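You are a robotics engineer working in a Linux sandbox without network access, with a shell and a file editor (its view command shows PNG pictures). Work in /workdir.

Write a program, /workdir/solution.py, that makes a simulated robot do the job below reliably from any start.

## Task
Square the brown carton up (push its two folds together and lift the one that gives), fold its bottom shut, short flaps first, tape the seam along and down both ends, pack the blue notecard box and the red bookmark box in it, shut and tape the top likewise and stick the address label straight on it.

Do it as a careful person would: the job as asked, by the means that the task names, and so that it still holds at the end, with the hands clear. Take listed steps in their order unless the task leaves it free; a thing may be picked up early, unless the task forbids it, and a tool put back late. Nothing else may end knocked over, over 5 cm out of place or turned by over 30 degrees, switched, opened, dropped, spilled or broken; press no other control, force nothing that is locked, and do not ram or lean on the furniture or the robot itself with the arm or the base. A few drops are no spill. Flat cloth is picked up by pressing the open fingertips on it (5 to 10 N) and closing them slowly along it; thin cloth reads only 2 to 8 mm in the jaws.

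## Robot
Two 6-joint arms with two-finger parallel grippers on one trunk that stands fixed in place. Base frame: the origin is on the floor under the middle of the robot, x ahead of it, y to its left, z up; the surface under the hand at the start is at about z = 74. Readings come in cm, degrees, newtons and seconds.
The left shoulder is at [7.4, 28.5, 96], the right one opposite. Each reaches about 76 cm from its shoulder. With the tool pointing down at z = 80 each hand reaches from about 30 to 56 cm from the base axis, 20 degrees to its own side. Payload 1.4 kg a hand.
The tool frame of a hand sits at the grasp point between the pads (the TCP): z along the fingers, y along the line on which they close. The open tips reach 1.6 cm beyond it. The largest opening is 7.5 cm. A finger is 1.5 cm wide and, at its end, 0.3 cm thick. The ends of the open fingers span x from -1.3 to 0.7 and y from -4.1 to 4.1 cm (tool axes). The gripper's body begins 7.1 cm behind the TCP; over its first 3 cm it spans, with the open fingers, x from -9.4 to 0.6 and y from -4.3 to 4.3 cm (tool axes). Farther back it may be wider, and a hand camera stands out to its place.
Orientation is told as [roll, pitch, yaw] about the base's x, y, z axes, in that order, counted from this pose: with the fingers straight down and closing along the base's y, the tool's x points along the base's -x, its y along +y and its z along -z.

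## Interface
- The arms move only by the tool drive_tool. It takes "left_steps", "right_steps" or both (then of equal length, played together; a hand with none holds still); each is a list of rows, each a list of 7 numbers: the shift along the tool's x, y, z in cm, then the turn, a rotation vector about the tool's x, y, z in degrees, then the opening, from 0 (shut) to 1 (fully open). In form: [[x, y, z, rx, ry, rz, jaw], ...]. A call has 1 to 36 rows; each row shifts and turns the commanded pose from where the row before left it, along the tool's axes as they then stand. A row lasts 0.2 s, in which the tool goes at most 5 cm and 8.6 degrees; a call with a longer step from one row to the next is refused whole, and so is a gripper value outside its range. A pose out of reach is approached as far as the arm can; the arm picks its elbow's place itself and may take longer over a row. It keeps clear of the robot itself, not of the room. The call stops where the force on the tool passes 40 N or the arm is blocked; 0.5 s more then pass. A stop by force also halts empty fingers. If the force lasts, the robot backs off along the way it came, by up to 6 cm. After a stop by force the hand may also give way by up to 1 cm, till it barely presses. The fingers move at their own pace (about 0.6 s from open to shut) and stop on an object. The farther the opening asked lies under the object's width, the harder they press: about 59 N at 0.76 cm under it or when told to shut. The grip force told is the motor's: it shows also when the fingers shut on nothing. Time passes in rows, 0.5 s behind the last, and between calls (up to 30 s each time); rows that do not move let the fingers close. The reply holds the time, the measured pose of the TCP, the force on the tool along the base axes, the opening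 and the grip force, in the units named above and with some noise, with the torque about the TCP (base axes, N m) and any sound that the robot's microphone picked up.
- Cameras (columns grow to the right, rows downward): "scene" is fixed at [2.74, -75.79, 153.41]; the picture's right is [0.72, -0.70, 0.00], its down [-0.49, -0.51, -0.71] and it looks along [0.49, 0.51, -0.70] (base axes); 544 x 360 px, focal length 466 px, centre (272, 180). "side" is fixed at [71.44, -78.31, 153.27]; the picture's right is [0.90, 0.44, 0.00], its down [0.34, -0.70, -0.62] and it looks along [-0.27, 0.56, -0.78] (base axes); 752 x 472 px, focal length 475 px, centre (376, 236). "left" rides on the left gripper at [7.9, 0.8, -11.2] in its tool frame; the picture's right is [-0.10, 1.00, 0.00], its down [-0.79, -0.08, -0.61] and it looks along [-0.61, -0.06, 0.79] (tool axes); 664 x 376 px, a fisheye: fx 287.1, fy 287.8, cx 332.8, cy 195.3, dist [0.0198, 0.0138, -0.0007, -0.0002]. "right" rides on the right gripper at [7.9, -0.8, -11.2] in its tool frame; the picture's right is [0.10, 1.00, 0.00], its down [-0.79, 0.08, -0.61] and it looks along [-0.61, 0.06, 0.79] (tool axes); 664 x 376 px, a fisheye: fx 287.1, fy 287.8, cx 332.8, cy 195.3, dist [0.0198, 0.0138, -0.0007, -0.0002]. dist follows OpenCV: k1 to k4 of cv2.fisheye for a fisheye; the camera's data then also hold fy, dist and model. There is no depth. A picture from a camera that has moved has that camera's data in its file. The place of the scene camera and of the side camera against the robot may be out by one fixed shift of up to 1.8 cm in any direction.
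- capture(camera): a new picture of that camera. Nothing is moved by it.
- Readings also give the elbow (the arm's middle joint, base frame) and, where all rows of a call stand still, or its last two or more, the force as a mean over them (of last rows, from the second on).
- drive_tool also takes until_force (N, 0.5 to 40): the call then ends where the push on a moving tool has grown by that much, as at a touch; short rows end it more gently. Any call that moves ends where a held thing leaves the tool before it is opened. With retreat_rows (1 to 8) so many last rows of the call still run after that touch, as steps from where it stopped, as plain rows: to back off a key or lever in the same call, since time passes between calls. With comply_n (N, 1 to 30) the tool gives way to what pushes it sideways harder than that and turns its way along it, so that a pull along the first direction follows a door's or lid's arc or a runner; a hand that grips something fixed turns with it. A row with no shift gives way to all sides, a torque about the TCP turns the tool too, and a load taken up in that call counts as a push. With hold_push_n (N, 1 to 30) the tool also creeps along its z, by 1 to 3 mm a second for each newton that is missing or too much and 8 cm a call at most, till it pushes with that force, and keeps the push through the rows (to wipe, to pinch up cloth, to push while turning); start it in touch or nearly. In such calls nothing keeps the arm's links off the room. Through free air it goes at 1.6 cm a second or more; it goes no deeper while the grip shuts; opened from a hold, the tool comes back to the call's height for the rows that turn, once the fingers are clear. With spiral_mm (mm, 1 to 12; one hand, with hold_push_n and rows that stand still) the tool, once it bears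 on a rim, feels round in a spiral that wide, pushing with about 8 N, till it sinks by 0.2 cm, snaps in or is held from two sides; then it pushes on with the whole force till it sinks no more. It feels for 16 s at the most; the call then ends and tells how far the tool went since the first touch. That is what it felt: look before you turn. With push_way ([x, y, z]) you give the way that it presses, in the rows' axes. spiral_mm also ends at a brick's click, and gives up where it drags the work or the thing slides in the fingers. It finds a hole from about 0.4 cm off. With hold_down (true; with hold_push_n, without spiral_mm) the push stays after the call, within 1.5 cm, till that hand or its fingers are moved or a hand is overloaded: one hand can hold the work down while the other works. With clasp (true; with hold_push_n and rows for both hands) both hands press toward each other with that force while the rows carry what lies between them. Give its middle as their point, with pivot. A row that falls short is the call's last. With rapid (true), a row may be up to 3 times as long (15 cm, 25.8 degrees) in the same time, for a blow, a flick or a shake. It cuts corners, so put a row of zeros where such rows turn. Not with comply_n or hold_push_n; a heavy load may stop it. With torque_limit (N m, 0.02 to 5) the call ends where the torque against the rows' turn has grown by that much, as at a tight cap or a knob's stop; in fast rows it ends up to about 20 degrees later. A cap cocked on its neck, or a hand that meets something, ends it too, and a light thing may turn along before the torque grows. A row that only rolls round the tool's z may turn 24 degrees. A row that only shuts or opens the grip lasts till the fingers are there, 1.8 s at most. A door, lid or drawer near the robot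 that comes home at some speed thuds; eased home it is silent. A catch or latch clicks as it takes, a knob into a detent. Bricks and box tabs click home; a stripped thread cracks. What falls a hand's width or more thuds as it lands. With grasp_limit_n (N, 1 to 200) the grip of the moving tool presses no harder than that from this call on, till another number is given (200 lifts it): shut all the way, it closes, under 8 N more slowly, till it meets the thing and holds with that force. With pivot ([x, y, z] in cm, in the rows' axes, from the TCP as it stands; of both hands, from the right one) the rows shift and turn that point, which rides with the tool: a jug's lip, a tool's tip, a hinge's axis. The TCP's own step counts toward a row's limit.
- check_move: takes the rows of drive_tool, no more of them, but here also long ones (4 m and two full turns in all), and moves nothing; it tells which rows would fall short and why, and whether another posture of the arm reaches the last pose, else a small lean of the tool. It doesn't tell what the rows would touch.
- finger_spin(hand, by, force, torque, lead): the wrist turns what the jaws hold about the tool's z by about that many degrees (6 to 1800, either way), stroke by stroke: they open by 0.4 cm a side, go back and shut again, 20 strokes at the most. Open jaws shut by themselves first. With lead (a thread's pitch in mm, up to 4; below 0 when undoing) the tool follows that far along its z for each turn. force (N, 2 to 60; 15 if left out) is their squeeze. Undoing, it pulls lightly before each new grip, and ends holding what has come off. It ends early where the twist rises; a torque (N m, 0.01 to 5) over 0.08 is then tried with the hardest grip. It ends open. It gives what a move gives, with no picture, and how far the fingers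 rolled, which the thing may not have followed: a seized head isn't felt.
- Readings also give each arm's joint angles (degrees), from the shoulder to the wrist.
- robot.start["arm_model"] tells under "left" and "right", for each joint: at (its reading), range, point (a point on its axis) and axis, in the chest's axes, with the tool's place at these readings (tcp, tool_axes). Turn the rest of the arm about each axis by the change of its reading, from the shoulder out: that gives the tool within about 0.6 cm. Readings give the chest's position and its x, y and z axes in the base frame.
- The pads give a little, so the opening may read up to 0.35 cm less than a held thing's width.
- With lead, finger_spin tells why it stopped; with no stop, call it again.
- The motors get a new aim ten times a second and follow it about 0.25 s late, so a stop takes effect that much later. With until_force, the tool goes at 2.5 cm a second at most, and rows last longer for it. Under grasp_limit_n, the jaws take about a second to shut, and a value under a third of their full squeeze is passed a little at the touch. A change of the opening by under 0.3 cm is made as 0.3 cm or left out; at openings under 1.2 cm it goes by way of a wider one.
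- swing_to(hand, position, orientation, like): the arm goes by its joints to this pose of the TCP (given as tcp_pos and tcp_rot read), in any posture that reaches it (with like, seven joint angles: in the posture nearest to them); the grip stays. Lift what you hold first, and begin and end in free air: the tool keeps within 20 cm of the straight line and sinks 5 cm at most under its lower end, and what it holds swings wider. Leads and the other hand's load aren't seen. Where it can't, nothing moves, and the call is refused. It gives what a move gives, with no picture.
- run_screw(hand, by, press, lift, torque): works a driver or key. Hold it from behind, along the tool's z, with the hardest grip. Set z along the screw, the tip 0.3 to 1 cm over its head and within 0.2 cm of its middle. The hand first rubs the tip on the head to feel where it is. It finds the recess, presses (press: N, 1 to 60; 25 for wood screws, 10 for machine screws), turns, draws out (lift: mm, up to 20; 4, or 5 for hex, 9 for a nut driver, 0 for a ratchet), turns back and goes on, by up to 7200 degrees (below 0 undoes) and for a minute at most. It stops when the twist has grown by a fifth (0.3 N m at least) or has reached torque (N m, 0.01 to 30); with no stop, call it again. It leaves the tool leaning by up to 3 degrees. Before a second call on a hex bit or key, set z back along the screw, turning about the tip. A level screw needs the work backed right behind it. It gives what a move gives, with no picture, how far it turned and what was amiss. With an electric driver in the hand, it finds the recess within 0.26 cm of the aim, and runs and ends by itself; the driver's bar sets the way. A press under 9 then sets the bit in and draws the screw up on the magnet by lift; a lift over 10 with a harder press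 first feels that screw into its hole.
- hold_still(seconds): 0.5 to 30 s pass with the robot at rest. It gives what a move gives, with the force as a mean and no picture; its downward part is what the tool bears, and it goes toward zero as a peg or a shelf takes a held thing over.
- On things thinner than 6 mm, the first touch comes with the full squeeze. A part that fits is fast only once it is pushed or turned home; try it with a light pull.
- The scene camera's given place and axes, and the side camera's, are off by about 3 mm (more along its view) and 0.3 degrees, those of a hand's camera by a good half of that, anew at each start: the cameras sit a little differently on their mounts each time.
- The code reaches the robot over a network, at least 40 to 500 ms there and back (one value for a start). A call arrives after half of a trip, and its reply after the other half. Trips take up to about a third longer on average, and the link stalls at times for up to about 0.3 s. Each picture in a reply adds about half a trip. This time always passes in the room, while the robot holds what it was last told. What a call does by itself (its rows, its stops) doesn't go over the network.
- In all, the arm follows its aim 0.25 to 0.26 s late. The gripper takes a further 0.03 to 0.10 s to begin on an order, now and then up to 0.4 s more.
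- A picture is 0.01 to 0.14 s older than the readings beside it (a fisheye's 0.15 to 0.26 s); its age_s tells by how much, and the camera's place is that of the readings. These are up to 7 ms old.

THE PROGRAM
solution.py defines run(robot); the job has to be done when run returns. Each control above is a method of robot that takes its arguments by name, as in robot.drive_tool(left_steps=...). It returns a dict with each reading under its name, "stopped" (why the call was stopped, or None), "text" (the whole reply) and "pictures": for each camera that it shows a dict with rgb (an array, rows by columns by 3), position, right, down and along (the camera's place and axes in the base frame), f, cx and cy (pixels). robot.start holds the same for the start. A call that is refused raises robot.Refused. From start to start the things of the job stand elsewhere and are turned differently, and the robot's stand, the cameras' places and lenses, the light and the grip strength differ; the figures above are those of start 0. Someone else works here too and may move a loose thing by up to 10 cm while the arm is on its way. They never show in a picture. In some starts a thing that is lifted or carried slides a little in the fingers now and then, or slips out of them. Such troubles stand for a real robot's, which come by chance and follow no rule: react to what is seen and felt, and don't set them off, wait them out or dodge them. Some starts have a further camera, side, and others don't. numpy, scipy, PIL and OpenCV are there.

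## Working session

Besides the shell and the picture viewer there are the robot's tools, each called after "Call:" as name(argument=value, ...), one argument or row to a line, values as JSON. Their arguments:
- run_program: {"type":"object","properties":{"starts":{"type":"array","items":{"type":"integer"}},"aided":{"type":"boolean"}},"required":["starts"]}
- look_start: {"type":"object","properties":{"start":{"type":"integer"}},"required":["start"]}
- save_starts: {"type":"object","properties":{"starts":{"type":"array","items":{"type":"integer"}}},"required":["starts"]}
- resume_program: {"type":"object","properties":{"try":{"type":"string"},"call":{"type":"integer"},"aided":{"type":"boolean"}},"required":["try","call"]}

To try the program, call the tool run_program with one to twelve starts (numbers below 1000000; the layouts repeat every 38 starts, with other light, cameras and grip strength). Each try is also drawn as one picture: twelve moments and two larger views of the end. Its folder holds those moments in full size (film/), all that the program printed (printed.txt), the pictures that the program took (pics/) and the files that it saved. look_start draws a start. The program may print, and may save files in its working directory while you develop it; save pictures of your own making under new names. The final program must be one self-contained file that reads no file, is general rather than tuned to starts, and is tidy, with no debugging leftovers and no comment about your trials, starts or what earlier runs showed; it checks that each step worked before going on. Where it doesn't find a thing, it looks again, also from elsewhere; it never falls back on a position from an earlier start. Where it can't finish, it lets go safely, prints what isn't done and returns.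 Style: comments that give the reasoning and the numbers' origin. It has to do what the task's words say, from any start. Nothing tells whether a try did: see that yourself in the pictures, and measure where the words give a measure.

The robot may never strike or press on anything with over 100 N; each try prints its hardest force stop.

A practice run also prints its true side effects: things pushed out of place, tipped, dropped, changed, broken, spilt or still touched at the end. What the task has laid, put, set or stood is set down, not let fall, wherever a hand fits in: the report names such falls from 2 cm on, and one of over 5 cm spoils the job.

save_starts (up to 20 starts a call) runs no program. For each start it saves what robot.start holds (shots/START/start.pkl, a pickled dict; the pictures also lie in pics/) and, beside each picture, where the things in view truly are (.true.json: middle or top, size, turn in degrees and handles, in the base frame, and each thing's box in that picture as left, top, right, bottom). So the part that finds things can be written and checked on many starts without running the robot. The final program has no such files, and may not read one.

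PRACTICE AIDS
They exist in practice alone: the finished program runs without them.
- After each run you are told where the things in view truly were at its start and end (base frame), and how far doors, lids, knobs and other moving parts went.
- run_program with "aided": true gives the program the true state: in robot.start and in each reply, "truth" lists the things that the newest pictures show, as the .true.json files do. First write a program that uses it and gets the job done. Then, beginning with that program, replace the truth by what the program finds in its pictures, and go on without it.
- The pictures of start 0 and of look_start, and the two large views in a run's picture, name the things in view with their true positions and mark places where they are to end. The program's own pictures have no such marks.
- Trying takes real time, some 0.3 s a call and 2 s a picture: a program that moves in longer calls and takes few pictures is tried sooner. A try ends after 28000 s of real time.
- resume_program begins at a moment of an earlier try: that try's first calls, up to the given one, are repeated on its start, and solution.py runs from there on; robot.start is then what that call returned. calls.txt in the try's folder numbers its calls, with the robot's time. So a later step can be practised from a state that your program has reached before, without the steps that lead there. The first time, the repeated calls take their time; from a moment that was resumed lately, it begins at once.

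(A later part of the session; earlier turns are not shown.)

Call:
run_program(
  starts=[0,1,29,32,8,17],
  aided=true,
)

```text
start 0: the program ran to its end; ended at 1602 s after 788 calls; force stops 0; side effects: order label is still touched; picture: runs/094_start0/film.png
truly, at the start (base frame, cm): blue notecard box middle [33.1, -6.1, 75.6], turned -93.0 degrees; brown carton inside top [40.3, -25.3, 81.6], turned -121.0 degrees; red bookmark box middle [37.6, 1.2, 75.3], turned -94.0 degrees; address label middle [51.3, -4.9, 81.5], turned -54.0 degrees; brown carton back bottom flap middle [29.1, -35.5, 75.1], turned to 0.0 degrees (shut 90.0, open 0.0); brown carton front bottom flap middle [36.6, -23.1, 74.2], turned to 0.0 degrees (shut 90.0, open 0.0); brown carton right bottom flap middle [27.7, -38.4, 74.4], turned to -0.0 degrees (shut 90.0, open 0.0); brown carton left bottom flap middle [38.6, -20.5, 74.8], turned to 0.0 degrees (shut 90.0, open 0.0); brown carton back wall middle [36.4, -39.9, 75.1], turned to 178.0 degrees (shut 90.0, open 0.0); brown carton right wall middle [34.7, -42.7, 74.4], turned to 2.0 degrees (shut 90.0, open 0.0); brown carton left wall middle [45.6, -24.7, 74.8], turned to 2.0 degrees (shut 90.0, open 0.0); brown carton back top flap middle [43.7, -44.3, 75.1], turned to 0.0 degrees (shut 90.0, open 0.0); brown carton right top flap middle [41.6, -46.9, 74.4], turned to -0.0 degrees (shut 90.0, open 0.0); brown carton front top flap middle [51.2, -31.9, 74.2], turned to 0.0 degrees (shut 90.0, open 0.0); brown carton left top flap middle [52.5, -28.9, 74.8], turned to 0.0 degrees (shut 90.0, open 0.0); label feeder middle [54.1, -2.9, 77.7], turned -54.0 degrees
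truly, at the end (base frame, cm): brown carton middle [46.9, -17.3, 79.0], turned -54.0 degrees; address label middle [12.7, 38.2, 91.0], turned 4.0 degrees; brown carton back wall middle [35.2, -26.3, 79.0], turned to 91.6 degrees (shut 90.0, open 0.0); brown carton back top flap middle [38.1, -24.2, 83.8], turned to 90.3 degrees (shut 90.0, open 0.0); brown carton right top flap middle [45.1, -27.5, 83.4], turned to 90.0 degrees (shut 90.0, open 0.0); red tape gun middle [38.4, -59.0, 76.9], turned 29.0 degrees; brown carton left top flap middle [37.0, -16.1, 83.4], turned to 90.0 degrees (shut 90.0, open 0.0); brown carton back bottom flap middle [38.1, -24.2, 74.2], turned to 90.0 degrees (shut 90.0, open 0.0); brown carton right wall middle [47.3, -30.4, 79.0], turned to 88.4 degrees (shut 90.0, open 0.0); brown carton left wall middle [34.7, -13.2, 79.0], turned to 88.4 degrees (shut 90.0, open 0.0); brown carton front top flap middle [44.0, -19.4, 83.8], turned to 90.3 degrees (shut 90.0, open 0.0); teal stream sample card middle [45.1, 58.2, 75.7], turned -89.0 degrees; pink blossom sample card middle [45.1, 66.0, 75.7], turned -90.0 degrees
truly, parts that move: brown carton back bottom flap turns from 90 (shut) to 0 (open) degrees: 0 at the start, -27.2 to 90.3 on the way, 90 at the end; brown carton front bottom flap turns from 90 (shut) to 0 (open) degrees: 0 at the start, -0.6 to 90.3 on the way, 90 at the end; brown carton right bottom flap turns from 90 (shut) to 0 (open) degrees: -0 at the start, -0.8 to 142.6 on the way, 89.7 at the end; brown carton left bottom flap turns from 90 (shut) to 0 (open) degrees: 0 at the start, -18.6 to 144.9 on the way, 89.7 at the end; brown carton back wall turns from 90 (shut) to 0 (open) degrees: 178 at the start, 78.8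 to 178 on the way, 91.6 at the end; brown carton right wall turns from 90 (shut) to 0 (open) degrees: 2 at the start, 2 to 101.2 on the way, 88.4 at the end; brown carton left wall turns from 90 (shut) to 0 (open) degrees: 2 at the start, 2 to 101.2 on the way, 88.4 at the end; brown carton back top flap turns from 90 (shut) to 0 (open) degrees: 0 at the start, -0.9 to 90.3 on the way, 90.3 at the end

start 1: the program ran to its end; ended at 1248 s after 597 calls; force stops 1, the hardest at 40 N; side effects: none; picture: runs/094_start1/film.png
truly, at the start (base frame, cm): brown carton middle [40.4, -1.1, 74.2], turned -124.0 degrees; blue notecard box middle [37.5, 29.6, 75.6], turned -178.0 degrees; brown carton inside top [36.9, 1.2, 81.6], turned -124.0 degrees; red bookmark box middle [24.0, 18.7, 75.3], turned -161.0 degrees; address label middle [47.8, 21.2, 81.5], turned -59.0 degrees; brown carton back wall middle [32.3, -13.1, 75.1], turned to 178.0 degrees (shut 90.0, open 0.0); brown carton back bottom flap middle [25.2, -8.3, 75.1], turned to 0.0 degrees (shut 90.0, open 0.0); brown carton right wall middle [30.4, -15.8, 74.4], turned to 2.0 degrees (shut 90.0, open 0.0); brown carton back top flap middle [39.3, -17.9, 75.1], turned to 0.0 degrees (shut 90.0, open 0.0); brown carton front bottom flap middle [33.4, 3.7, 74.2], turned to 0.0 degrees (shut 90.0, open 0.0); brown carton right top flap middle [37.1, -20.4, 74.4], turned to -0.0 degrees (shut 90.0, open 0.0); brown carton left wall middle [42.3, 1.6, 74.8], turned to 2.0 degrees (shut 90.0, open 0.0); brown carton left bottom flap middle [35.6, 6.1, 74.8], turned to 0.0 degrees (shut 90.0, open 0.0); label feeder middle [50.8, 23.0, 77.7], turned -59.0 degrees; brown carton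 front top flap middle [47.5, -5.9, 74.2], turned to 0.0 degrees (shut 90.0, open 0.0); brown carton left top flap middle [49.0, -3.0, 74.8], turned to 0.0 degrees (shut 90.0, open 0.0)
truly, at the end (base frame, cm): brown carton middle [48.6, -12.7, 79.0], turned -49.0 degrees; address label middle [40.0, -19.7, 84.0], turned -138.0 degrees; brown carton back wall middle [37.7, -22.9, 79.0], turned to 91.6 degrees (shut 90.0, open 0.0); red tape gun middle [39.3, -42.6, 76.9], turned 9.0 degrees; brown carton back top flap middle [40.5, -20.4, 83.8], turned to 90.2 degrees (shut 90.0, open 0.0); brown carton left top flap middle [38.6, -12.5, 83.4], turned to 89.9 degrees (shut 90.0, open 0.0); brown carton right top flap middle [47.7, -23.1, 83.4], turned to 89.9 degrees (shut 90.0, open 0.0); brown carton left wall middle [36.1, -9.8, 79.0], turned to 88.4 degrees (shut 90.0, open 0.0); brown carton front top flap middle [45.8, -15.2, 83.8], turned to 90.2 degrees (shut 90.0, open 0.0); brown carton right wall middle [50.2, -25.8, 79.0], turned to 88.4 degrees (shut 90.0, open 0.0)
truly, parts that move: brown carton back wall turns from 90 (shut) to 0 (open) degrees: 178 at the start, 79.2 to 178 on the way, 91.6 at the end; brown carton back bottom flap turns from 90 (shut) to 0 (open) degrees: 0 at the start, -15.1 to 90.3 on the way, 90 at the end; brown carton right wall turns from 90 (shut) to 0 (open) degrees: 2 at the start, 2 to 90.8 on the way, 88.4 at the end; brown carton back top flap turns from 90 (shut) to 0 (open) degrees: 0 at the start, -0.6 to 90.3 on the way, 90.2 at the end; brown carton front bottom flap turns from 90 (shut) to 0 (open) degrees: 0 at the start, -0.5 to 90.3 on the way, 90 at the end; brown carton right top flap turns from 90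 (shut) to 0 (open) degrees: -0 at the start, -0.7 to 142 on the way, 89.9 at the end; brown carton left wall turns from 90 (shut) to 0 (open) degrees: 2 at the start, 2 to 100.8 on the way, 88.4 at the end; brown carton left bottom flap turns from 90 (shut) to 0 (open) degrees: 0 at the start, -19 to 148.2 on the way, 89.7 at the end

start 29: the program ran to its end; ended at 532 s after 250 calls; force stops 0; side effects: none; picture: runs/094_start29/film.png
truly, at the start (base frame, cm): brown carton middle [34.0, -19.5, 74.2], turned -90.0 degrees; blue notecard box middle [28.1, 1.2, 75.6], turned -135.0 degrees; brown carton inside top [29.8, -19.6, 81.6], turned -90.0 degrees; red bookmark box middle [32.0, 21.6, 75.3], turned -118.0 degrees; address label middle [51.2, -4.7, 81.5], turned -60.0 degrees; brown carton back wall middle [34.1, -34.0, 75.1], turned to 178.0 degrees (shut 90.0, open 0.0); brown carton back bottom flap middle [25.6, -34.1, 75.1], turned to 0.0 degrees (shut 90.0, open 0.0); brown carton right wall middle [34.1, -37.3, 74.4], turned to 2.0 degrees (shut 90.0, open 0.0); brown carton back top flap middle [42.6, -33.9, 75.1], turned to 0.0 degrees (shut 90.0, open 0.0); brown carton left wall middle [34.0, -16.3, 74.8], turned to 2.0 degrees (shut 90.0, open 0.0); brown carton right bottom flap middle [26.0, -37.3, 74.4], turned to -0.0 degrees (shut 90.0, open 0.0); brown carton right top flap middle [42.2, -37.2, 74.4], turned to -0.0 degrees (shut 90.0, open 0.0); brown carton front bottom flap middle [25.5, -19.6, 74.2], turned to 0.0 degrees (shut 90.0, open 0.0); brown carton front top flap middle [42.5, -19.5, 74.2], turned to 0.0 degrees (shut 90.0, open 0.0); brown carton left bottom flap middle [25.9, -16.3, 74.8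], turned to 0.0 degrees (shut 90.0, open 0.0); brown carton left top flap middle [42.1, -16.2, 74.8], turned to 0.0 degrees (shut 90.0, open 0.0)
truly, at the end (base frame, cm): brown carton middle [30.8, -12.4, 74.2], turned -98.0 degrees; blue notecard box middle [42.5, 24.5, 75.6], turned -136.0 degrees; brown carton inside top [26.6, -11.8, 81.6], turned -98.0 degrees; red bookmark box middle [32.0, 21.6, 75.3], turned -118.0 degrees; address label middle [51.2, -4.7, 81.5], turned -60.0 degrees; brown carton right bottom flap middle [21.1, -23.3, 81.4], turned to -0.0 degrees (shut 90.0, open 0.0); brown carton right wall middle [29.1, -24.4, 81.4], turned to 78.0 degrees (shut 90.0, open 0.0); brown carton back bottom flap middle [22.0, -14.2, 88.7], turned to 0.0 degrees (shut 90.0, open 0.0); brown carton back wall middle [30.4, -15.3, 88.7], turned to 102.0 degrees (shut 90.0, open 0.0); brown carton right top flap middle [37.2, -25.6, 81.4], turned to -0.0 degrees (shut 90.0, open 0.0); red tape gun middle [33.5, -58.3, 76.9], turned 30.0 degrees; brown carton back top flap middle [38.8, -16.5, 88.8], turned to -1.1 degrees (shut 90.0, open 0.0); brown carton front bottom flap middle [22.4, -11.2, 74.2], turned to 0.0 degrees (shut 90.0, open 0.0); teal stream sample card middle [40.1, 63.2, 75.7], turned -89.0 degrees; brown carton left bottom flap middle [24.0, -2.2, 81.5], turned to 0.0 degrees (shut 90.0, open 0.0); brown carton front top flap middle [39.2, -13.5, 74.2], turned to 0.0 degrees (shut 90.0, open 0.0)
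truly, parts that move: brown carton back wall turns from 90 (shut) to 0 (open) degrees: 178 at the start, 78.5 to 178 on the way, 102 at the end; brown carton back bottom flap turns from 90 (shut) to 0 (open) degrees: 0 at the start, 0 to 0 on the way, 0 at the end; brown carton right wall turns from 90 (shut) to 0 (open) degrees: 2 at the start, 2 to 101.5 on the way, 78 at the end; brown carton back top flap turns from 90 (shut) to 0 (open) degrees: 0 at the start, -1.1 to 0 on the way, -1.1 at the end; brown carton left wall turns from 90 (shut) to 0 (open) degrees: 2 at the start, 2 to 101.5 on the way, 78 at the end; brown carton right bottom flap turns from 90 (shut) to 0 (open) degrees: -0 at the start, -0 to -0 on the way, -0 at the end; brown carton right top flap turns from 90 (shut) to 0 (open) degrees: -0 at the start, -0 to -0 on the way, -0 at the end; brown carton front bottom flap turns from 90 (shut) to 0 (open) degrees: 0 at the start, 0 to 0 on the way, 0 at the end

start 32: the program ran to its end; ended at 2025 s after 1090 calls; force stops 1, the hardest at 40 N; side effects: none; picture: runs/094_start32/film.png
truly, at the start (base frame, cm): brown carton middle [45.9, -22.7, 74.2], turned -74.0 degrees; blue notecard box middle [42.7, 4.0, 75.6], turned -77.0 degrees; brown carton inside top [41.9, -23.9, 81.6], turned -74.0 degrees; red bookmark box middle [47.7, 20.8, 75.3], turned -60.0 degrees; address label middle [53.1, -1.1, 81.5], turned -94.0 degrees; brown carton left bottom flap middle [37.2, -21.8, 74.8], turned to 0.0 degrees (shut 90.0, open 0.0); brown carton front bottom flap middle [37.7, -25.0, 74.2], turned to 0.0 degrees (shut 90.0, open 0.0); brown carton left wall middle [45.1, -19.6, 74.8], turned to 2.0 degrees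 (shut 90.0, open 0.0); brown carton back bottom flap middle [41.6, -39.0, 75.1], turned to 0.0 degrees (shut 90.0, open 0.0); brown carton left top flap middle [52.9, -17.4, 74.8], turned to 0.0 degrees (shut 90.0, open 0.0); brown carton front top flap middle [54.1, -20.5, 74.2], turned to 0.0 degrees (shut 90.0, open 0.0); brown carton back wall middle [49.8, -36.7, 75.1], turned to 178.0 degrees (shut 90.0, open 0.0); brown carton right bottom flap middle [42.9, -42.0, 74.4], turned to -0.0 degrees (shut 90.0, open 0.0); brown carton back top flap middle [58.0, -34.4, 75.1], turned to 0.0 degrees (shut 90.0, open 0.0); label feeder middle [56.6, -1.3, 77.7], turned -94.0 degrees
truly, at the end (base frame, cm): brown carton middle [50.8, -12.8, 79.0], turned -50.0 degrees; address label middle [41.7, -19.3, 84.0], turned -139.0 degrees; brown carton back wall middle [39.4, -22.4, 79.0], turned to 90.3 degrees (shut 90.0, open 0.0); brown carton back top flap middle [42.3, -20.0, 83.8], turned to 90.2 degrees (shut 90.0, open 0.0); brown carton left top flap middle [40.6, -12.2, 83.4], turned to 89.9 degrees (shut 90.0, open 0.0); brown carton right top flap middle [49.6, -22.9, 83.4], turned to 89.9 degrees (shut 90.0, open 0.0); brown carton left wall middle [38.2, -9.4, 79.0], turned to 89.7 degrees (shut 90.0, open 0.0); brown carton front top flap middle [47.9, -15.2, 83.8], turned to 90.2 degrees (shut 90.0, open 0.0); brown carton right wall middle [52.0, -25.8, 79.0], turned to 89.7 degrees (shut 90.0, open 0.0)
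truly, parts that move: brown carton left bottom flap turns from 90 (shut) to 0 (open) degrees: 0 at the start, -28.8 to 143.9 on the way, 89.7 at the end; brown carton front bottom flap turns from 90 (shut) to 0 (open) degrees: 0 at the start, -1.1 to 90.3 on the way, 90 at the end; brown carton left wall turns from 90 (shut) to 0 (open) degrees: 2 at the start, 2 to 110.6 on the way, 89.7 at the end; brown carton back bottom flap turns from 90 (shut) to 0 (open) degrees: 0 at the start, -12.8 to 90.3 on the way, 90 at the end; brown carton left top flap turns from 90 (shut) to 0 (open) degrees: 0 at the start, -17.3 to 143.4 on the way, 89.9 at the end; brown carton front top flap turns from 90 (shut) to 0 (open) degrees: 0 at the start, -13.9 to 90.3 on the way, 90.2 at the end; brown carton back wall turns from 90 (shut) to 0 (open) degrees: 178 at the start, 69.4 to 178 on the way, 90.3 at the end; brown carton right bottom flap turns from 90 (shut) to 0 (open) degrees: -0 at the start, -0.9 to 145.5 on the way, 89.7 at the end

start 8: the program ran to its end; ended at 880 s after 413 calls; force stops 2, the hardest at 90 N; side effects: none; picture: runs/094_start8/film.png
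truly, at the start (base frame, cm): brown carton middle [41.9, -12.1, 74.2], turned -96.0 degrees; blue notecard box middle [35.6, 11.3, 75.6], turned -56.0 degrees; brown carton inside top [37.7, -11.6, 81.6], turned -96.0 degrees; red bookmark box middle [38.7, 27.1, 75.3], turned -160.0 degrees; address label middle [57.9, 4.0, 81.5], turned -74.0 degrees; brown carton front bottom flap middle [33.5, -11.1, 74.2], turned to 0.0 degrees (shut 90.0, open 0.0); brown carton left bottom flap middle [34.2, -7.9, 74.8], turned to 0.0 degrees (shut 90.0, open 0.0); brown carton back bottom flap middle [31.8, -25.5, 75.1], turned to 0.0 degrees (shut 90.0, open 0.0); brown carton left wall middle [42.3, -8.8, 74.8], turned to 2.0 degrees (shut 90.0, open 0.0); brown carton back wall middle [40.3, -26.5, 75.1], turned to 178.0 degrees (shut 90.0, open 0.0); brown carton right bottom flap middle [31.9, -28.8, 74.4], turned to -0.0 degrees (shut 90.0, open 0.0); brown carton right wall middle [39.9, -29.7, 74.4], turned to 2.0 degrees (shut 90.0, open 0.0); brown carton left top flap middle [50.4, -9.7, 74.8], turned to 0.0 degrees (shut 90.0, open 0.0); brown carton front top flap middle [50.4, -13.0, 74.2], turned to 0.0 degrees (shut 90.0, open 0.0); brown carton back top flap middle [48.8, -27.4, 75.1], turned to 0.0 degrees (shut 90.0, open 0.0); brown carton right top flap middle [48.0, -30.6, 74.4], turned to -0.0 degrees (shut 90.0, open 0.0)
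truly, at the end (base frame, cm): brown carton middle [41.7, 4.5, 74.2], turned -78.0 degrees; blue notecard box middle [43.5, 21.6, 75.6], turned -75.0 degrees; brown carton inside top [37.6, 3.6, 81.6], turned -78.0 degrees; red bookmark box middle [38.5, 29.3, 75.3], turned -163.0 degrees; address label middle [58.3, 4.2, 81.3], turned -74.0 degrees; red tape gun middle [38.3, -58.0, 76.9], turned 30.0 degrees; brown carton right bottom flap middle [37.5, -14.3, 76.2], turned to -0.2 degrees (shut 90.0, open 0.0); brown carton back bottom flap middle [36.3, -10.9, 78.6], turned to 0.5 degrees (shut 90.0, open 0.0); brown carton left bottom flap middle [33.0, 6.3, 76.6], turned to 0.2 degrees (shut 90.0, open 0.0)
truly, parts that move: brown carton front bottom flap turns from 90 (shut) to 0 (open) degrees: 0 at the start, -1.1 to 3.3 on the way, 0.9 at the end; brown carton left bottom flap turns from 90 (shut) to 0 (open) degrees: 0 at the start, -2.7 to 19.1 on the way, 0.2 at the end; brown carton back bottom flap turns from 90 (shut) to 0 (open) degrees: 0 at the start, -2.6 to 0.5 on the way, 0.5 at the end; brown carton left wall turns from 90 (shut) to 0 (open) degrees: 2 at the start, 2 to 84.3 on the way, 16.2 at the end; brown carton back wall turns from 90 (shut) to 0 (open) degrees: 178 at the start, 95.7 to 178 on the way, 163.8 at the end; brown carton right bottom flap turns from 90 (shut) to 0 (open) degrees: -0 at the start, -0.3 to 2.8 on the way, -0.2 at the end; brown carton right wall turns from 90 (shut) to 0 (open) degrees: 2 at the start, 2 to 41.5 on the way, 16.2 at the end; brown carton left top flap turns from 90 (shut) to 0 (open) degrees: 0 at the start, -1 to 1.5 on the way, 0 at the end

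start 17: the program ran to its end; ended at 1130 s after 503 calls; force stops 0; side effects: none; picture: runs/094_start17/film.png
truly, at the start (base frame, cm): brown carton middle [38.0, -10.3, 74.2], turned -67.0 degrees; blue notecard box middle [39.5, 10.7, 75.6], turned 97.0 degrees; brown carton inside top [34.1, -11.9, 81.6], turned -67.0 degrees; red bookmark box middle [45.7, 23.7, 75.3], turned -98.0 degrees; address label middle [54.7, 11.3, 81.5], turned -117.0 degrees; brown carton left bottom flap middle [29.2, -10.5, 74.8], turned to 0.0 degrees (shut 90.0, open 0.0); brown carton front bottom flap middle [30.1, -13.6, 74.2], turned to 0.0 degrees (shut 90.0, open 0.0); brown carton left wall middle [36.7, -7.3, 74.8], turned to 2.0 degrees (shut 90.0, open 0.0); brown carton back bottom flap middle [35.8, -26.9, 75.1], turned to 0.0 degrees (shut 90.0, open 0.0); brown carton left top flap middle [44.1, -4.1, 74.8], turned to 0.0 degrees (shut 90.0, open 0.0); brown carton front top flap middle [45.8, -6.9, 74.2], turned to 0.0 degrees (shut 90.0, open 0.0); brown carton back wall middle [43.6, -23.6, 75.1], turned to 178.0 degrees (shut 90.0, open 0.0); brown carton back top flap middle [51.5, -20.2, 75.1], turned to 0.0 degrees (shut 90.0, open 0.0); brown carton right top flap middle [52.4, -23.4, 74.4], turned to -0.0 degrees (shut 90.0, open 0.0); label feeder middle [57.8, 9.7, 77.7], turned -117.0 degrees; red tape gun middle [44.5, -47.6, 76.9], turned 10.0 degrees
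truly, at the end (base frame, cm): brown carton middle [48.6, 5.3, 79.0], turned -46.0 degrees; blue notecard box middle [48.2, 1.5, 76.3], turned 44.0 degrees; brown carton inside top [43.2, 0.1, 74.8], turned -46.0 degrees; red bookmark box middle [43.6, 22.6, 75.3], turned -103.0 degrees; address label middle [54.7, 11.3, 81.5], turned -117.0 degrees; red tape gun middle [37.9, -58.0, 76.9], turned 30.0 degrees; brown carton left top flap middle [35.9, 7.7, 87.1], turned to -0.0 degrees (shut 90.0, open 0.0); brown carton left wall middle [35.9, 7.7, 79.0], turned to 88.7 degrees (shut 90.0, open 0.0); brown carton back top flap middle [38.0, -5.3, 87.5], turned to -1.4 degrees (shut 90.0, open 0.0)
truly, parts that move: brown carton left bottom flap turns from 90 (shut) to 0 (open) degrees: 0 at the start, -17.9 to 143.9 on the way, 89.8 at the end; brown carton front bottom flap turns from 90 (shut) to 0 (open) degrees: 0 at the start, -1 to 90.3 on the way, 90.1 at the end; brown carton left wall turns from 90 (shut) to 0 (open) degrees: 2 at the start, 2 to 106.7 on the way, 88.7 at the end; brown carton back bottom flap turns from 90 (shut) to 0 (open) degrees: 0 at the start, -26.6 to 90.3 on the way, 90.1 at the end; brown carton left top flap turns from 90 (shut) to 0 (open) degrees: 0 at the start, -2.2 to 2.5 on the way, -0 at the end; brown carton front top flap turns from 90 (shut) to 0 (open) degrees: 0 at the start, -29.3 to 1.9 on the way, -11.6 at the end; brown carton back wall turns from 90 (shut) to 0 (open) degrees: 178 at the start, 73.3 to 178 on the way, 91.3 at the end; brown carton back top flap turns from 90 (shut) to 0 (open) degrees: 0 at the start, -1.6 to 2.1 on the way, -1.4 at the end
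```

```bash
cd /workdir; ./lg 94:0 94:1 94:29 94:8 94:17 | sed -E 's/; the commanded pose is now the measured one//' | cut -c1-150
```

```text
--- 094_start0
offset [0.2 0 0]
 =0@56 =1@56 =2@92
 #140 seen [31.8 -18.5 81.3] hd83 c80 [0 0 0 0] m0.99 | [31.7 -18.4 81.5] hd82 sh79 B:5,-0,1,-1 T:1,-0,0,-1
 =3@140
 #157 seen [39.8 -16.1 86.2] hd136 c108 [0 0 0 0] m0.98 | [39.7 -16.2 86.1] hd136 sh70 B:4,-0,-0,-8 T:1,-0,1,-0
 =4@157
 #200 seen [39.2 -16.9 86.2] hd136 c93 [76 89 0 -8] m0.98 | [39.2 -16.9 86.1] hd136 sh87 B:79,76,-0,-6 T:1,-0,0,1
 =5@200
 #228 seen [38.2 -16.7 86.2] hd134 c92 [87 85 45 47] m0.96 | [38.1 -16.8 86.1] hd134 sh88 B:88,88,48,47 T:1,-0,1,1
 =6@228
 #262 STOP stopped in row 7 (right hand): the held thing left the tool
Trying again: stopped in row 7 (right hand): the held thing left the tool
 #279 seen [38.0 -16.5 86.2] hd134 c91 [90 90 90 90] m0.95 | [37.9 -16.6 86.1] hd134 sh88 B:88,88,53,53 T:1,-0,1,1
 #295 seen [37.9 -16.5 86.2] hd134 c91 [90 90 90 90] m0.96 | [37.9 -16.6 86.1] hd134 sh88 B:88,88,53,53 T:1,-0,1,1
 #322 STOP stopped in row 7 (right hand): the held thing left the tool
Trying again: stopped in row 7 (right hand): the held thing left the tool
 #339 seen [37.4 -15.9 86.2] hd133 c92 [90 90 90 90] m0.95 | [37.4 -16.2 86.1] hd133 sh88 B:88,88,53,53 T:1,4,1,1
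 #424 seen [37.4 -16.0 86.2] hd133 c92 [90 90 90 90] m0.95 | [37.4 -16.2 86.1] hd133 sh88 B:88,88,53,53 T:1,4,1,1
 #502 seen [37.5 -15.9 86.2] hd134 c92 [90 90 90 90] m0.99 | [37.5 -16.1 86.1] hd134 sh88 T:1,4,1,1
 =7@511
 #524 seen [38.4 -21.8 86.2] hd96 c92 [90 90 90 90] m0.98 | [38.4 -22.0 86.1] hd96 sh88 T:1,4,1,1
 #540 seen [41.2 -21.4 81.2] hd97 c92 [90 90 90 90] m0.94 | [41.1 -21.7 81.6] hd96 sh88 T:1,4,1,1
 =8@540
 #557 seen [34.1 -6.3 79.0] hd99 c88 [0 0 0 0] m0.99 | [34.1 -6.4 79.0] hd99 sh88 T:1,4,-8,1
 =9@557 =10@578 =11@598
 #642 seen [43.2 -22.1 79.0] hd127 c88 [86 90 0 -9] m0.89 | [43.2 -22.2 79.0] hd127 sh88 T:79,76,-6,2
 =12@642
 #672 seen [42.9 -22.1 79.0] hd127 c89 [86 86 45 45] m0.93 | [42.9 -22.1 79.0] hd127 sh88 T:88,88,46,47
 =13@672
 #741 seen [42.9 -22.0 79.0] hd127 c89 [90 90 90 90] m1.00 | [42.9 -22.2 79.0] hd127 sh88 T:90,90,90,90
 =14@750
 #761 SHORT left hand out of reach, approached as far as the arm can row 10 (row 10: the arm would meet the robot's body; short by 0.5 cm and 0 degree
 #770 seen [41.2 -21.8 79.0] hd126 c89 [90 90 90 90] m1.00 | [41.2 -21.8 79.0] hd126 sh88 T:90,90,90,90
Trying again: the left hand cannot reach [ 39 -18 87]
CRASH KeyError('label') run:2809>job:2793>persist:2542>stick_label:2457
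== crash: call 788 t=1602
--- 094_start1
offset [0.2 0.1 0]
 =0@56 =1@74 =2@74
 #96 STOP stopped in row 6 (left hand): the force on the tool passed its limit at 40 N (the readings are from after the stop)
 #113 seen [42.1 -5.1 81.2] hd108 c77 [0 0 0 0] m0.99 | [42.1 -4.9 81.5] hd108 sh78 T:1,0,0,-0
 =3@113
 #130 seen [40.1 -18.3 86.2] hd130 c108 [0 0 0 0] m0.99 | [40.2 -18.3 86.1] hd130 sh72 B:0,-0,0,-4 T:1,0,1,-0
 =4@130
 #173 seen [39.7 -18.7 86.2] hd130 c93 [85 79 -2 -4] m0.98 | [39.8 -18.6 86.1] hd130 sh87 B:82,78,-0,-1 T:1,-0,-0,2
 =5@173
 #203 seen [38.9 -18.6 86.2] hd129 c93 [87 86 42 45] m0.93 | [38.8 -18.6 86.1] hd128 sh88 B:88,88,47,46 T:1,-0,1,1
 =6@203
 #273 seen [38.4 -17.8 86.2] hd129 c92 [90 90 90 90] m1.00 | [38.3 -17.7 86.1] hd129 sh88 T:1,-0,1,1
 =7@282
 #295 seen [39.3 -18.1 86.2] hd108 c94 [90 90 90 90] m0.99 | [39.4 -17.9 86.1] hd107 sh88 T:1,-0,1,1
 #310 seen [41.6 -17.7 81.2] hd110 c91 [90 90 90 90] m0.96 | [41.7 -17.6 81.6] hd109 sh88 T:1,-0,1,1
 =8@310
 #327 seen [34.5 -4.0 79.0] hd100 c89 [0 0 0 0] m0.99 | [34.5 -4.1 79.0] hd100 sh88 T:1,-0,-3,1
 =9@327 =10@348 =11@368
 #412 seen [43.3 -17.5 79.0] hd131 c89 [74 76 0 -3] m0.91 | [43.3 -17.4 79.0] hd130 sh88 T:78,76,-0,2
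 =12@412
 #442 seen [43.2 -17.5 79.0] hd132 c89 [85 87 44 46] m0.92 | [43.2 -17.5 79.0] hd132 sh88 T:88,88,47,48
 =13@442
> #458 carry tape by travel 0.4 rb53-carton@10:0.4 rb10-wally@0:3.4
> #491 carry tape by travel 0.3 rb53-carton@5:0.3 rb10-wally@16:3.1
 #510 seen [43.4 -17.8 79.0] hd131 c88 [90 90 90 90] m1.00 | [43.3 -17.7 79.0] hd131 sh88 T:90,90,90,90
 =14@520 =15@558 =16@576
 #585 seen [43.2 -17.7 79.0] hd131 c88 [90 90 90 90] m1.00 | [43.3 -17.7 79.0] hd131 sh88 T:90,90,90,90
 =17@591
> label [0.7 3.6 5.0] turn0.6 tilt0 z[84.0, 84.0]
--- 094_start29
offset [-0.2 0.4 0]
 =0@56 =1@74 =2@92
 #103 SHORT right hand out of reach, approached as far as the arm can row 1 (row 1: the arm would meet the robot's body; short by 0.5 cm and 0 degrees
 #115 SHORT right hand out of reach, approached as far as the arm can row 9 (row 9: the arm would meet the robot's body; short by 0.3 cm and 0 degrees
 #116 SHORT right hand out of reach, approached as far as the arm can row 1 (row 1: the arm would meet the robot's body; short by 0.7 cm and 0 degrees
 #127 SHORT right hand out of reach, approached as far as the arm can row 7 (row 7: the arm would meet the other arm; short by 0.5 cm and 0 degrees)
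 #128 SHORT right hand out of reach, approached as far as the arm can row 1 (row 1: the arm would meet the other arm; short by 0.9 cm and 0 degrees)
 #166 seen [30.4 -13.6 81.2] hd82 c78 [0 0 0 0] m0.98 | [30.4 -13.5 81.5] hd82 sh78 T:4,-0,0,-1
 =3@166
Looking again: there is no room to close the carton
 #181 seen [30.4 -13.5 81.2] hd82 c78 [0 0 0 0] m0.94 | [30.4 -13.5 81.5] hd82 sh78 T:4,-0,0,-1
Trying again: the carton does not stand
Looking again: there is no room to close the carton
 #202 seen [30.4 -13.5 81.2] hd82 c79 [0 0 0 0] m0.94 | [30.4 -13.5 81.5] hd82 sh78 T:4,-0,0,-1
Trying again: the carton does not stand
Looking again: there is no room to close the carton
 #223 seen [30.4 -13.6 81.2] hd82 c79 [0 0 0 0] m0.94 | [30.4 -13.5 81.5] hd82 sh78 T:4,-0,0,-1
Trying again: the carton does not stand
Looking again: there is no room to close the carton
 #244 seen [30.4 -13.6 81.2] hd82 c79 [0 0 0 0] m0.94 | [30.4 -13.5 81.5] hd82 sh78 T:4,-0,0,-1
Not done 4 standing it bottom up: the carton does not stand #244
> label [12.0 -19.1 0] turn-51.9 tilt0 z[81.4, 81.6]
--- 094_start8
offset [-0.1 0 0]
 =0@56 =1@74 =2@92
 #128 seen [42.7 -2.4 78.2] hd103 c34 [0 0 0 0] m0.98 | [42.6 -2.0 78.2] hd103 sh32 B:3,-0,-1,0 T:-1,-0,0,0
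 #137 STOP stopped in row 8 (right hand): the force on the tool passed its limit at 90 N (the readings are from after the stop)
 #165 seen [36.6 -2.4 74.9] hd94 c6 [0 0 0 0] m1.00 | [36.6 -2.1 74.8] hd94 sh4 B:0,1,-0,-1 T:-0,1,0,-2
Trying again: the carton does not stay open
 #192 STOP stopped in row 5 (left hand): the force on the tool passed its limit at 40 N (the readings are from after the stop)
 #209 seen [43.8 -1.9 78.0] hd106 c32 [0 0 0 0] m0.98 | [43.6 -1.5 78.0] hd106 sh30 B:3,1,-1,-1 T:-1,1,0,-2
 #243 seen [37.1 -5.3 77.5] hd61 c27 [0 0 0 0] m0.99 | [37.0 -4.7 77.4] hd60 sh25 B:1,0,0,-0 T:2,0,-0,-15
Trying again: the carton does not stay open
 #283 seen [39.6 -1.1 76.3] hd97 c17 [0 0 0 0] m0.99 | [39.3 -0.7 76.2] hd97 sh14 B:1,0,0,-0 T:0,0,0,-14
 #320 seen [42.6 -0.7 77.0] hd99 c23 [0 0 0 0] m0.99 | [42.3 -0.3 77.0] hd100 sh21 B:1,-0,1,-0 T:0,-0,0,-15
Trying again: the carton does not stay open
 #370 seen [40.7 -1.1 76.3] hd105 c17 [0 0 0 0] m0.99 | [40.6 -0.9 76.1] hd104 sh14 B:1,-0,0,0 T:0,0,0,-15
 #407 seen [43.2 -2.6 76.5] hd102 c19 [0 0 0 0] m0.99 | [43.0 -2.3 76.4] hd102 sh16 B:0,-0,1,0 T:0,0,1,-15
Not done 3 squaring the carton up: the carton does not stay open #407
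> label [3.2 -16.2 4.9] turn-86.3 tilt14 z[80.2, 82.4]
--- 094_start17
offset [-0.4 -0.1 0]
 =0@56 =1@74 =2@92
 #128 seen [38.9 -7.8 81.3] hd80 c81 [0 0 0 0] m0.99 | [38.8 -7.8 81.5] hd80 sh82 B:1,-1,1,-0 T:2,0,0,-1
 =3@128
 #145 seen [39.2 -15.9 86.2] hd131 c107 [0 0 0 0] m0.99 | [39.0 -16.0 86.1] hd130 sh72 B:1,-1,1,-9 T:2,0,2,-1
 =4@145
 #188 seen [38.5 -16.1 86.2] hd132 c93 [83 91 -2 -8] m0.98 | [38.4 -16.1 86.1] hd131 sh87 B:80,78,-1,-6 T:2,0,-0,0
 =5@188
 #218 seen [37.3 -16.0 86.2] hd130 c93 [87 83 50 47] m0.95 | [37.2 -16.0 86.1] hd129 sh89 B:88,88,49,48 T:2,0,1,1
 =6@218
 #287 seen [36.7 -15.1 86.2] hd130 c92 [90 90 90 90] m1.00 | [36.6 -15.2 86.1] hd130 sh89 T:2,0,0,1
 =7@296
 #309 seen [38.2 -18.3 86.2] hd96 c92 [90 90 90 90] m1.00 | [38.2 -18.3 86.1] hd96 sh89 T:2,0,0,1
 #323 seen [41.0 -18.5 81.2] hd96 c91 [90 90 90 90] m0.98 | [40.9 -18.5 81.6] hd96 sh89 T:2,0,0,1
 =8@323
 #340 seen [35.6 -5.8 79.0] hd101 c89 [0 0 0 0] m0.99 | [35.4 -5.9 79.0] hd100 sh89 T:2,0,-8,1
 =9@340 =10@361
Trying again: the red bookmark box does not go down into the carton
Trying again: the red bookmark box does not go down into the carton
Trying again: the red bookmark box does not go down into the carton
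Not done 11 packing the red bookmark box: the red bookmark box does not go down into the carton #488
> label [0.2 -16.0 2.5] turn19.1 tilt0 z[81.4, 81.6]
```

```bash
cd /workdir && ./lg 94:32 | sed -E 's/; the commanded pose is now the measured one//' | cut -c1-150; ./lg 92:8 | head -8|cut -c1-150; cat dev/tr.py
```

```text
--- 094_start32
offset [-0.4 -0.1 0]
 =0@56 =1@74 =2@92
 #126 STOP stopped in row 14 (left hand): the force on the tool passed its limit at 40 N (the readings are from after the stop)
 #178 seen [39.2 -19.3 81.3] hd74 c84 [0 0 0 0] m0.98 | [39.0 -19.3 81.6] hd75 sh83 B:5,0,1,-1 T:7,0,0,-1
 =3@178
 #195 seen [44.0 -18.5 86.2] hd127 c100 [0 0 0 0] m0.98 | [43.8 -18.4 86.1] hd127 sh80 B:5,0,1,-3 T:7,0,1,-0
 =4@195
 #238 seen [43.4 -18.6 86.2] hd127 c93 [85 98 -2 -2] m0.98 | [43.4 -18.5 86.1] hd127 sh87 B:80,79,-1,-0 T:7,0,0,1
 =5@238
 #268 seen [42.1 -18.3 86.2] hd124 c92 [86 87 47 46] m0.96 | [42.1 -18.2 86.1] hd123 sh89 B:87,87,47,46 T:7,0,1,1
 =6@268
 #338 seen [41.9 -18.2 86.2] hd124 c91 [90 90 90 90] m0.99 | [41.9 -18.2 86.1] hd125 sh90 T:7,0,2,0
 #417 seen [42.3 -18.7 86.2] hd125 c91 [90 90 90 90] m0.99 | [42.3 -18.6 86.1] hd125 sh90 T:7,0,1,2
 #496 seen [42.6 -19.2 86.2] hd125 c91 [90 90 90 90] m0.99 | [42.5 -19.1 86.1] hd125 sh90 T:6,0,1,0
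Trying again: the tape does not stick
 #520 seen [42.6 -19.2 86.2] hd125 c90 [90 90 90 90] m0.99 | [42.5 -19.1 86.1] hd125 sh90 T:6,0,1,0
 #600 seen [43.1 -19.8 86.2] hd125 c91 [90 90 90 90] m0.99 | [43.0 -19.7 86.1] hd125 sh90 T:6,0,1,0
 #679 seen [43.4 -20.3 86.2] hd126 c91 [90 90 90 90] m0.99 | [43.5 -20.2 86.1] hd126 sh90 T:6,0,0,1
 #757 seen [42.9 -19.4 86.2] hd127 c91 [90 90 90 90] m0.99 | [43.0 -19.3 86.1] hd126 sh90 T:6,0,0,0
 =7@766
 #779 seen [42.4 -21.2 86.2] hd105 c90 [90 90 90 90] m0.99 | [42.5 -21.0 86.1] hd104 sh90 T:6,0,0,0
Trying again: the left hand finds no free way to [ 32 -12 87]
 #802 seen [45.2 -20.8 81.2] hd104 c91 [90 90 90 90] m0.94 | [44.9 -20.8 81.6] hd105 sh90 T:6,0,0,1
 =8@802
 #819 seen [37.2 -4.1 79.0] hd91 c89 [0 0 0 0] m0.99 | [37.0 -4.1 79.0] hd91 sh90 T:6,0,-3,1
 =9@819 =10@840 =11@860
 #903 seen [45.2 -17.7 79.0] hd130 c90 [78 74 -1 -2] m0.92 | [45.2 -17.8 79.0] hd130 sh90 T:79,74,0,1
 =12@903
 #933 seen [44.7 -17.7 79.0] hd131 c90 [87 86 44 45] m0.96 | [44.8 -17.8 79.0] hd130 sh90 T:87,87,47,47
 =13@933
 #1003 seen [44.8 -17.8 79.0] hd130 c90 [90 90 90 90] m1.00 | [44.8 -17.8 79.0] hd130 sh90 T:90,90,90,90
 =14@1013 =15@1051 =16@1069
 #1078 seen [44.6 -17.6 79.0] hd130 c89 [90 90 90 90] m0.99 | [44.7 -17.7 79.0] hd130 sh90 T:90,90,90,90
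 =17@1084
> label [0.9 3.7 5.0] turn0.9 tilt0 z[84.0, 84.0]
--- 092_start8
offset [0.1 0.1 0]
 =0@56 =1@74 =2@92
 #127 seen [39.6 -10.8 81.2] hd86 c79 [0 0 0 0] m0.99 | [39.6 -10.7 81.5] hd87 sh78 T:1,-0,0,-1
 =3@127
 #144 seen [40.4 -18.5 86.2] hd131 c110 [0 0 0 0] m0.99 | [40.7 -18.5 86.1] hd130 sh71 B:0,-0,0,-8 T:0,0,2,-1
 =4@144
 #165 seen [40.3 -18.4 86.2] hd129 c94 [80 86 -2 -8] m0.98 | [40.3 -18.2 86.1] hd129 sh87 B:82,78,-2,-8 T:0,0,0,2
"""tr RUN START a b [hands]: true carton and the hands' errors and forces, call by call"""
import sys; sys.path.insert(0,'/workdir/dev')
from data import *
import core,types
a=sys.argv[1:]; G=dict(vars(core)); exec(open('/workdir/dev/harness.py').read(),G); X=G['states'](int(a[0]),a[1])
hands=[h for h in HANDS if len(a)<5 or h[0] in a[4]]
for n in range(int(a[2]),int(a[3])+1):
    if n not in X: continue
    _,r,T,off,stt=X[n]; A=Arms(Fake(0)); A.__dict__.update(G['thaw'](stt)[1]); A.reply=r
    G['S']=types.SimpleNamespace(n=n,r=r,T=T,off=off); G['ARMS']=A; G['st']('',hands)
```

```bash
cd /workdir && python3 dev/tr.py 94 8 96 124 | cut -c1-170 | sed -E 's/ B:.*T:[-0-9,na]+//; s/ th-?[0-9]+//'; python3 dev/tr.py 94 8 135 138 | cut -c1-170| sed -E 's/ B:.*T:[-0-9,na]+//; s/ th-?[0-9]+//'; sed -n '97,122p;136,138p' runs/094_start8/calls.txt | cut -c1-70 | awk '{printf "%s; ",$1" "$4" "$5}'; head -3 runs/094_start8/calls.txt
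```

```text
#96  c[41.0 -19.3 74.6] hd83 dz0.02 sh2 L e[-0.1 -0.0 -0.3] F[0.0 0.3 1.3] w7.3 R e[-0.1 -0.3 -0.2] F[0.0 0.4 0.7] w5.3
#97  c[41.0 -19.3 74.6] hd83 dz0.02 sh2 L e[-0.1 -0.0 -0.3] F[0.0 0.3 1.3] w7.3 R e[-0.1 -0.3 -0.2] F[0.0 0.4 0.7] w5.3
#98  c[41.0 -19.3 74.6] hd83 dz0.02 sh2 L e[-0.1 -0.0 -0.3] F[0.0 0.3 1.3] w7.3 R e[-0.1 -0.3 -0.2] F[0.0 0.4 0.7] w5.3
#99  c[41.0 -19.3 74.6] hd83 dz0.02 sh2 L e[0.2 -0.1 0.2] F[-0.0 0.0 -0.3] w0.0 R e[-0.1 -0.3 -0.2] F[0.0 0.3 0.7] w5.3
#100  c[41.0 -19.3 74.6] hd83 dz0.02 sh2 L e[0.2 -0.1 0.2] F[-0.0 -0.0 -0.4] w0.0 R e[0.1 -0.0 0.3] F[0.4 0.1 -1.9] w0.0
#101  c[41.0 -19.3 74.6] hd83 dz0.02 sh2 L e[0.1 -0.1 0.3] F[0.5 -0.7 -7.2] w0.0 R e[0.1 0.0 0.2] F[0.4 0.1 -7.9] w0.0
#102  c[44.0 -11.3 74.6] hd105 dz0.02 sh2 L e[-0.0 -0.6 0.3] F[-0.3 3.5 -6.3] w0.0 R e[0.4 -0.2 0.3] F[1.8 2.8 -6.8] w0.0
#103  c[44.1 -10.8 74.6] hd106 dz0.02 sh2 L e[-0.1 -0.8 0.3] F[-0.1 3.8 -6.2] w0.0 R e[0.9 0.0 0.3] F[1.1 2.4 -5.8] w0.0
#104  c[44.1 -10.8 74.6] hd106 dz0.02 sh2 L e[-0.1 -0.0 -0.3] F[-0.5 0.7 1.6] w0.0 R e[-0.2 0.2 -0.3] F[-0.2 -0.4 1.2] w0.0
#105  c[44.1 -10.8 74.6] hd106 dz0.02 sh2 L e[-0.1 -0.0 -0.4] F[-0.6 0.7 1.7] w0.0 R e[0.1 -0.0 0.1] F[-0.1 0.1 -0.2] w0.0
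#106  c[44.1 -10.8 74.6] hd106 dz0.02 sh2 L e[-0.1 -0.0 -0.3] F[-0.6 0.7 1.7] w0.0 R e[0.1 -0.0 0.0] F[-0.1 0.1 -0.1] w0.0
#107  c[44.1 -10.8 74.6] hd106 dz0.02 sh2 L e[-0.1 -0.0 -0.3] F[-0.6 0.7 1.7] w0.0 R e[0.1 -0.0 0.0] F[-0.1 0.1 -0.1] w0.0
#108  c[44.1 -10.8 74.6] hd106 dz0.02 sh2 L e[-0.1 -0.0 -0.3] F[-0.6 0.7 1.7] w0.0 R e[0.1 -0.0 0.0] F[-0.1 0.1 -0.1] w0.0
#109  c[44.1 -10.8 74.6] hd106 dz0.02 sh2 L e[-0.1 -0.0 -0.3] F[-0.6 0.7 1.7] w0.0 R e[0.1 -0.0 0.0] F[-0.1 0.1 -0.1] w0.0
#110  c[44.1 -10.8 74.6] hd106 dz0.02 sh2 L e[-0.1 -0.0 -0.3] F[-0.6 0.7 1.7] w0.0 R e[0.1 -0.0 0.0] F[-0.1 0.1 -0.1] w0.0
#111  c[44.1 -10.8 74.6] hd106 dz0.02 sh2 L e[-0.1 -0.0 -0.3] F[-0.6 0.7 1.6] w0.0 R e[0.1 0.1 0.3] F[-0.0 0.1 -0.7] w1.0
#112  c[44.1 -10.8 74.6] hd106 dz0.02 sh2 L e[0.0 -0.0 -0.1] F[-1.1 0.6 1.7] w0.0 R e[0.1 0.1 0.3] F[-0.1 0.2 -0.7] w1.0
#113  c[44.1 -10.8 74.6] hd106 dz0.02 sh2 L e[-0.7 0.5 0.0] F[7.0 -3.6 -11.6] w0.0 R e[0.1 -0.0 0.2] F[-0.2 0.2 -2.5] w1.0
#114  c[44.3 -10.3 74.6] hd104 dz0.02 sh2 L e[-0.5 1.3 -0.0] F[10.0 -16.3 -12.8] w0.0 R e[-0.1 0.3 0.2] F[-3.4 11.0 -2.0] w0.9
#115  c[43.6 -7.4 78.0] hd104 dz0.25 sh83 L e[-0.1 0.9 -0.0] F[3.6 -4.2 -7.4] w0.0 R e[1.6 -1.7 -0.2] F[-2.2 5.7 -6.0] w1.0
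#116  c[43.1 -7.0 78.0] hd105 dz0.24 sh82 L e[-0.6 0.4 -0.7] F[-0.9 0.3 2.4] w0.0 R e[1.1 -0.9 -0.3] F[-1.9 3.3 -4.9] w1.0
#117  c[43.8 -6.7 76.6] hd102 dz0.15 sh36 L e[0.1 -0.2 -0.1] F[-0.1 0.4 1.6] w0.0 R e[0.1 -0.4 -0.9] F[-0.9 1.5 -2.8] w1.0
#118  c[43.6 -6.3 76.4] hd103 dz0.13 sh32 L e[0.0 -0.1 -0.1] F[-0.1 0.3 1.5] w0.0 R e[-0.2 0.2 -0.0] F[-0.0 -0.6 0.3] w1.0
#119  c[43.6 -6.3 76.4] hd103 dz0.13 sh32 L e[0.0 -0.1 -0.1] F[-0.1 0.3 1.5] w0.0 R e[-0.1 0.0 -0.3] F[0.0 -0.5 0.9] w1.0
#120  c[43.6 -6.3 76.4] hd103 dz0.13 sh32 L e[-0.0 0.0 -0.0] F[0.0 -0.0 0.1] w0.0 R e[-0.1 -0.0 -0.3] F[-0.0 -0.4 0.9] w1.0
#121  c[43.6 -6.3 76.4] hd103 dz0.13 sh32 L e[-0.0 0.0 -0.0] F[0.0 -0.1 0.0] w0.0 R e[-0.1 -0.0 -0.3] F[-0.0 -0.4 0.9] w1.0
#122  c[43.6 -6.3 76.4] hd103 dz0.13 sh32 L e[-0.0 0.0 -0.0] F[0.0 -0.1 0.0] w0.0 R e[-0.1 -0.0 -0.3] F[-0.0 -0.4 0.9] w1.0
#123  c[43.6 -6.3 76.4] hd103 dz0.13 sh32 L e[-0.0 0.0 -0.0] F[0.0 -0.1 0.0] w0.0 R e[-0.0 -0.1 0.1] F[0.1 0.6 -0.9] w1.0
#124  c[43.6 -6.3 76.4] hd103 dz0.13 sh32 L e[-0.0 0.0 -0.0] F[0.0 -0.1 -0.0] w0.0 R e[-0.0 -0.1 0.1] F[0.1 0.5 -0.8] w1.0
#135  c[42.7 -1.1 77.7] hd105 dz0.02 sh25 L e[-0.0 -0.0 0.0] F[0.0 -0.1 -0.0] w0.0 R e[0.2 -0.5 1.0] F[0.3 1.1 -3.5] w0.0
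#136  c[43.1 -0.1 77.0] hd106 dz0.05 sh2 L e[-0.0 -0.0 0.0] F[0.0 -0.1 -0.0] w0.0 R e[0.7 -0.1 2.2] F[0.6 1.6 -13.6] w0.0
#137  c[41.7 -1.5 74.7] hd106 dz0.02 sh3 L e[0.1 0.0 0.0] F[-0.1 -0.2 -0.1] w0.0 R e[5.6 12.3 0.5] F[1.4 -15.8 -1.2] w0.0
#138  c[41.7 -1.5 74.7] hd106 dz0.02 sh3 L e[-0.0 -0.0 -0.0] F[0.0 0.1 0.0] w0.0 R e[-0.1 -0.0 -0.1] F[0.0 -0.0 0.2] w0.0
97 capture ; 98 capture ; 99 drive_tool ; 100 drive_tool ; 101 drive_tool ; 102 drive_tool ; 103 drive_tool ; 104 drive_tool ; 105 drive_tool ; 106 hold_still ; 107 capture ; 108 hold_still ; 109 capture ; 110 capture ; 111 drive_tool ; 112 drive_tool ; 113 drive_tool ; 114 drive_tool ; 115 drive_tool ; 116 drive_tool ; 117 drive_tool ; 118 drive_tool ; 119 drive_tool ; 120 drive_tool ; 121 hold_still ; 122 capture ; 136 drive_tool ; 137 drive_tool ; 138 drive_tool ; 1 4.6 s drive_tool
2 8.2 s drive_tool
3 9.3 s hold_still
```

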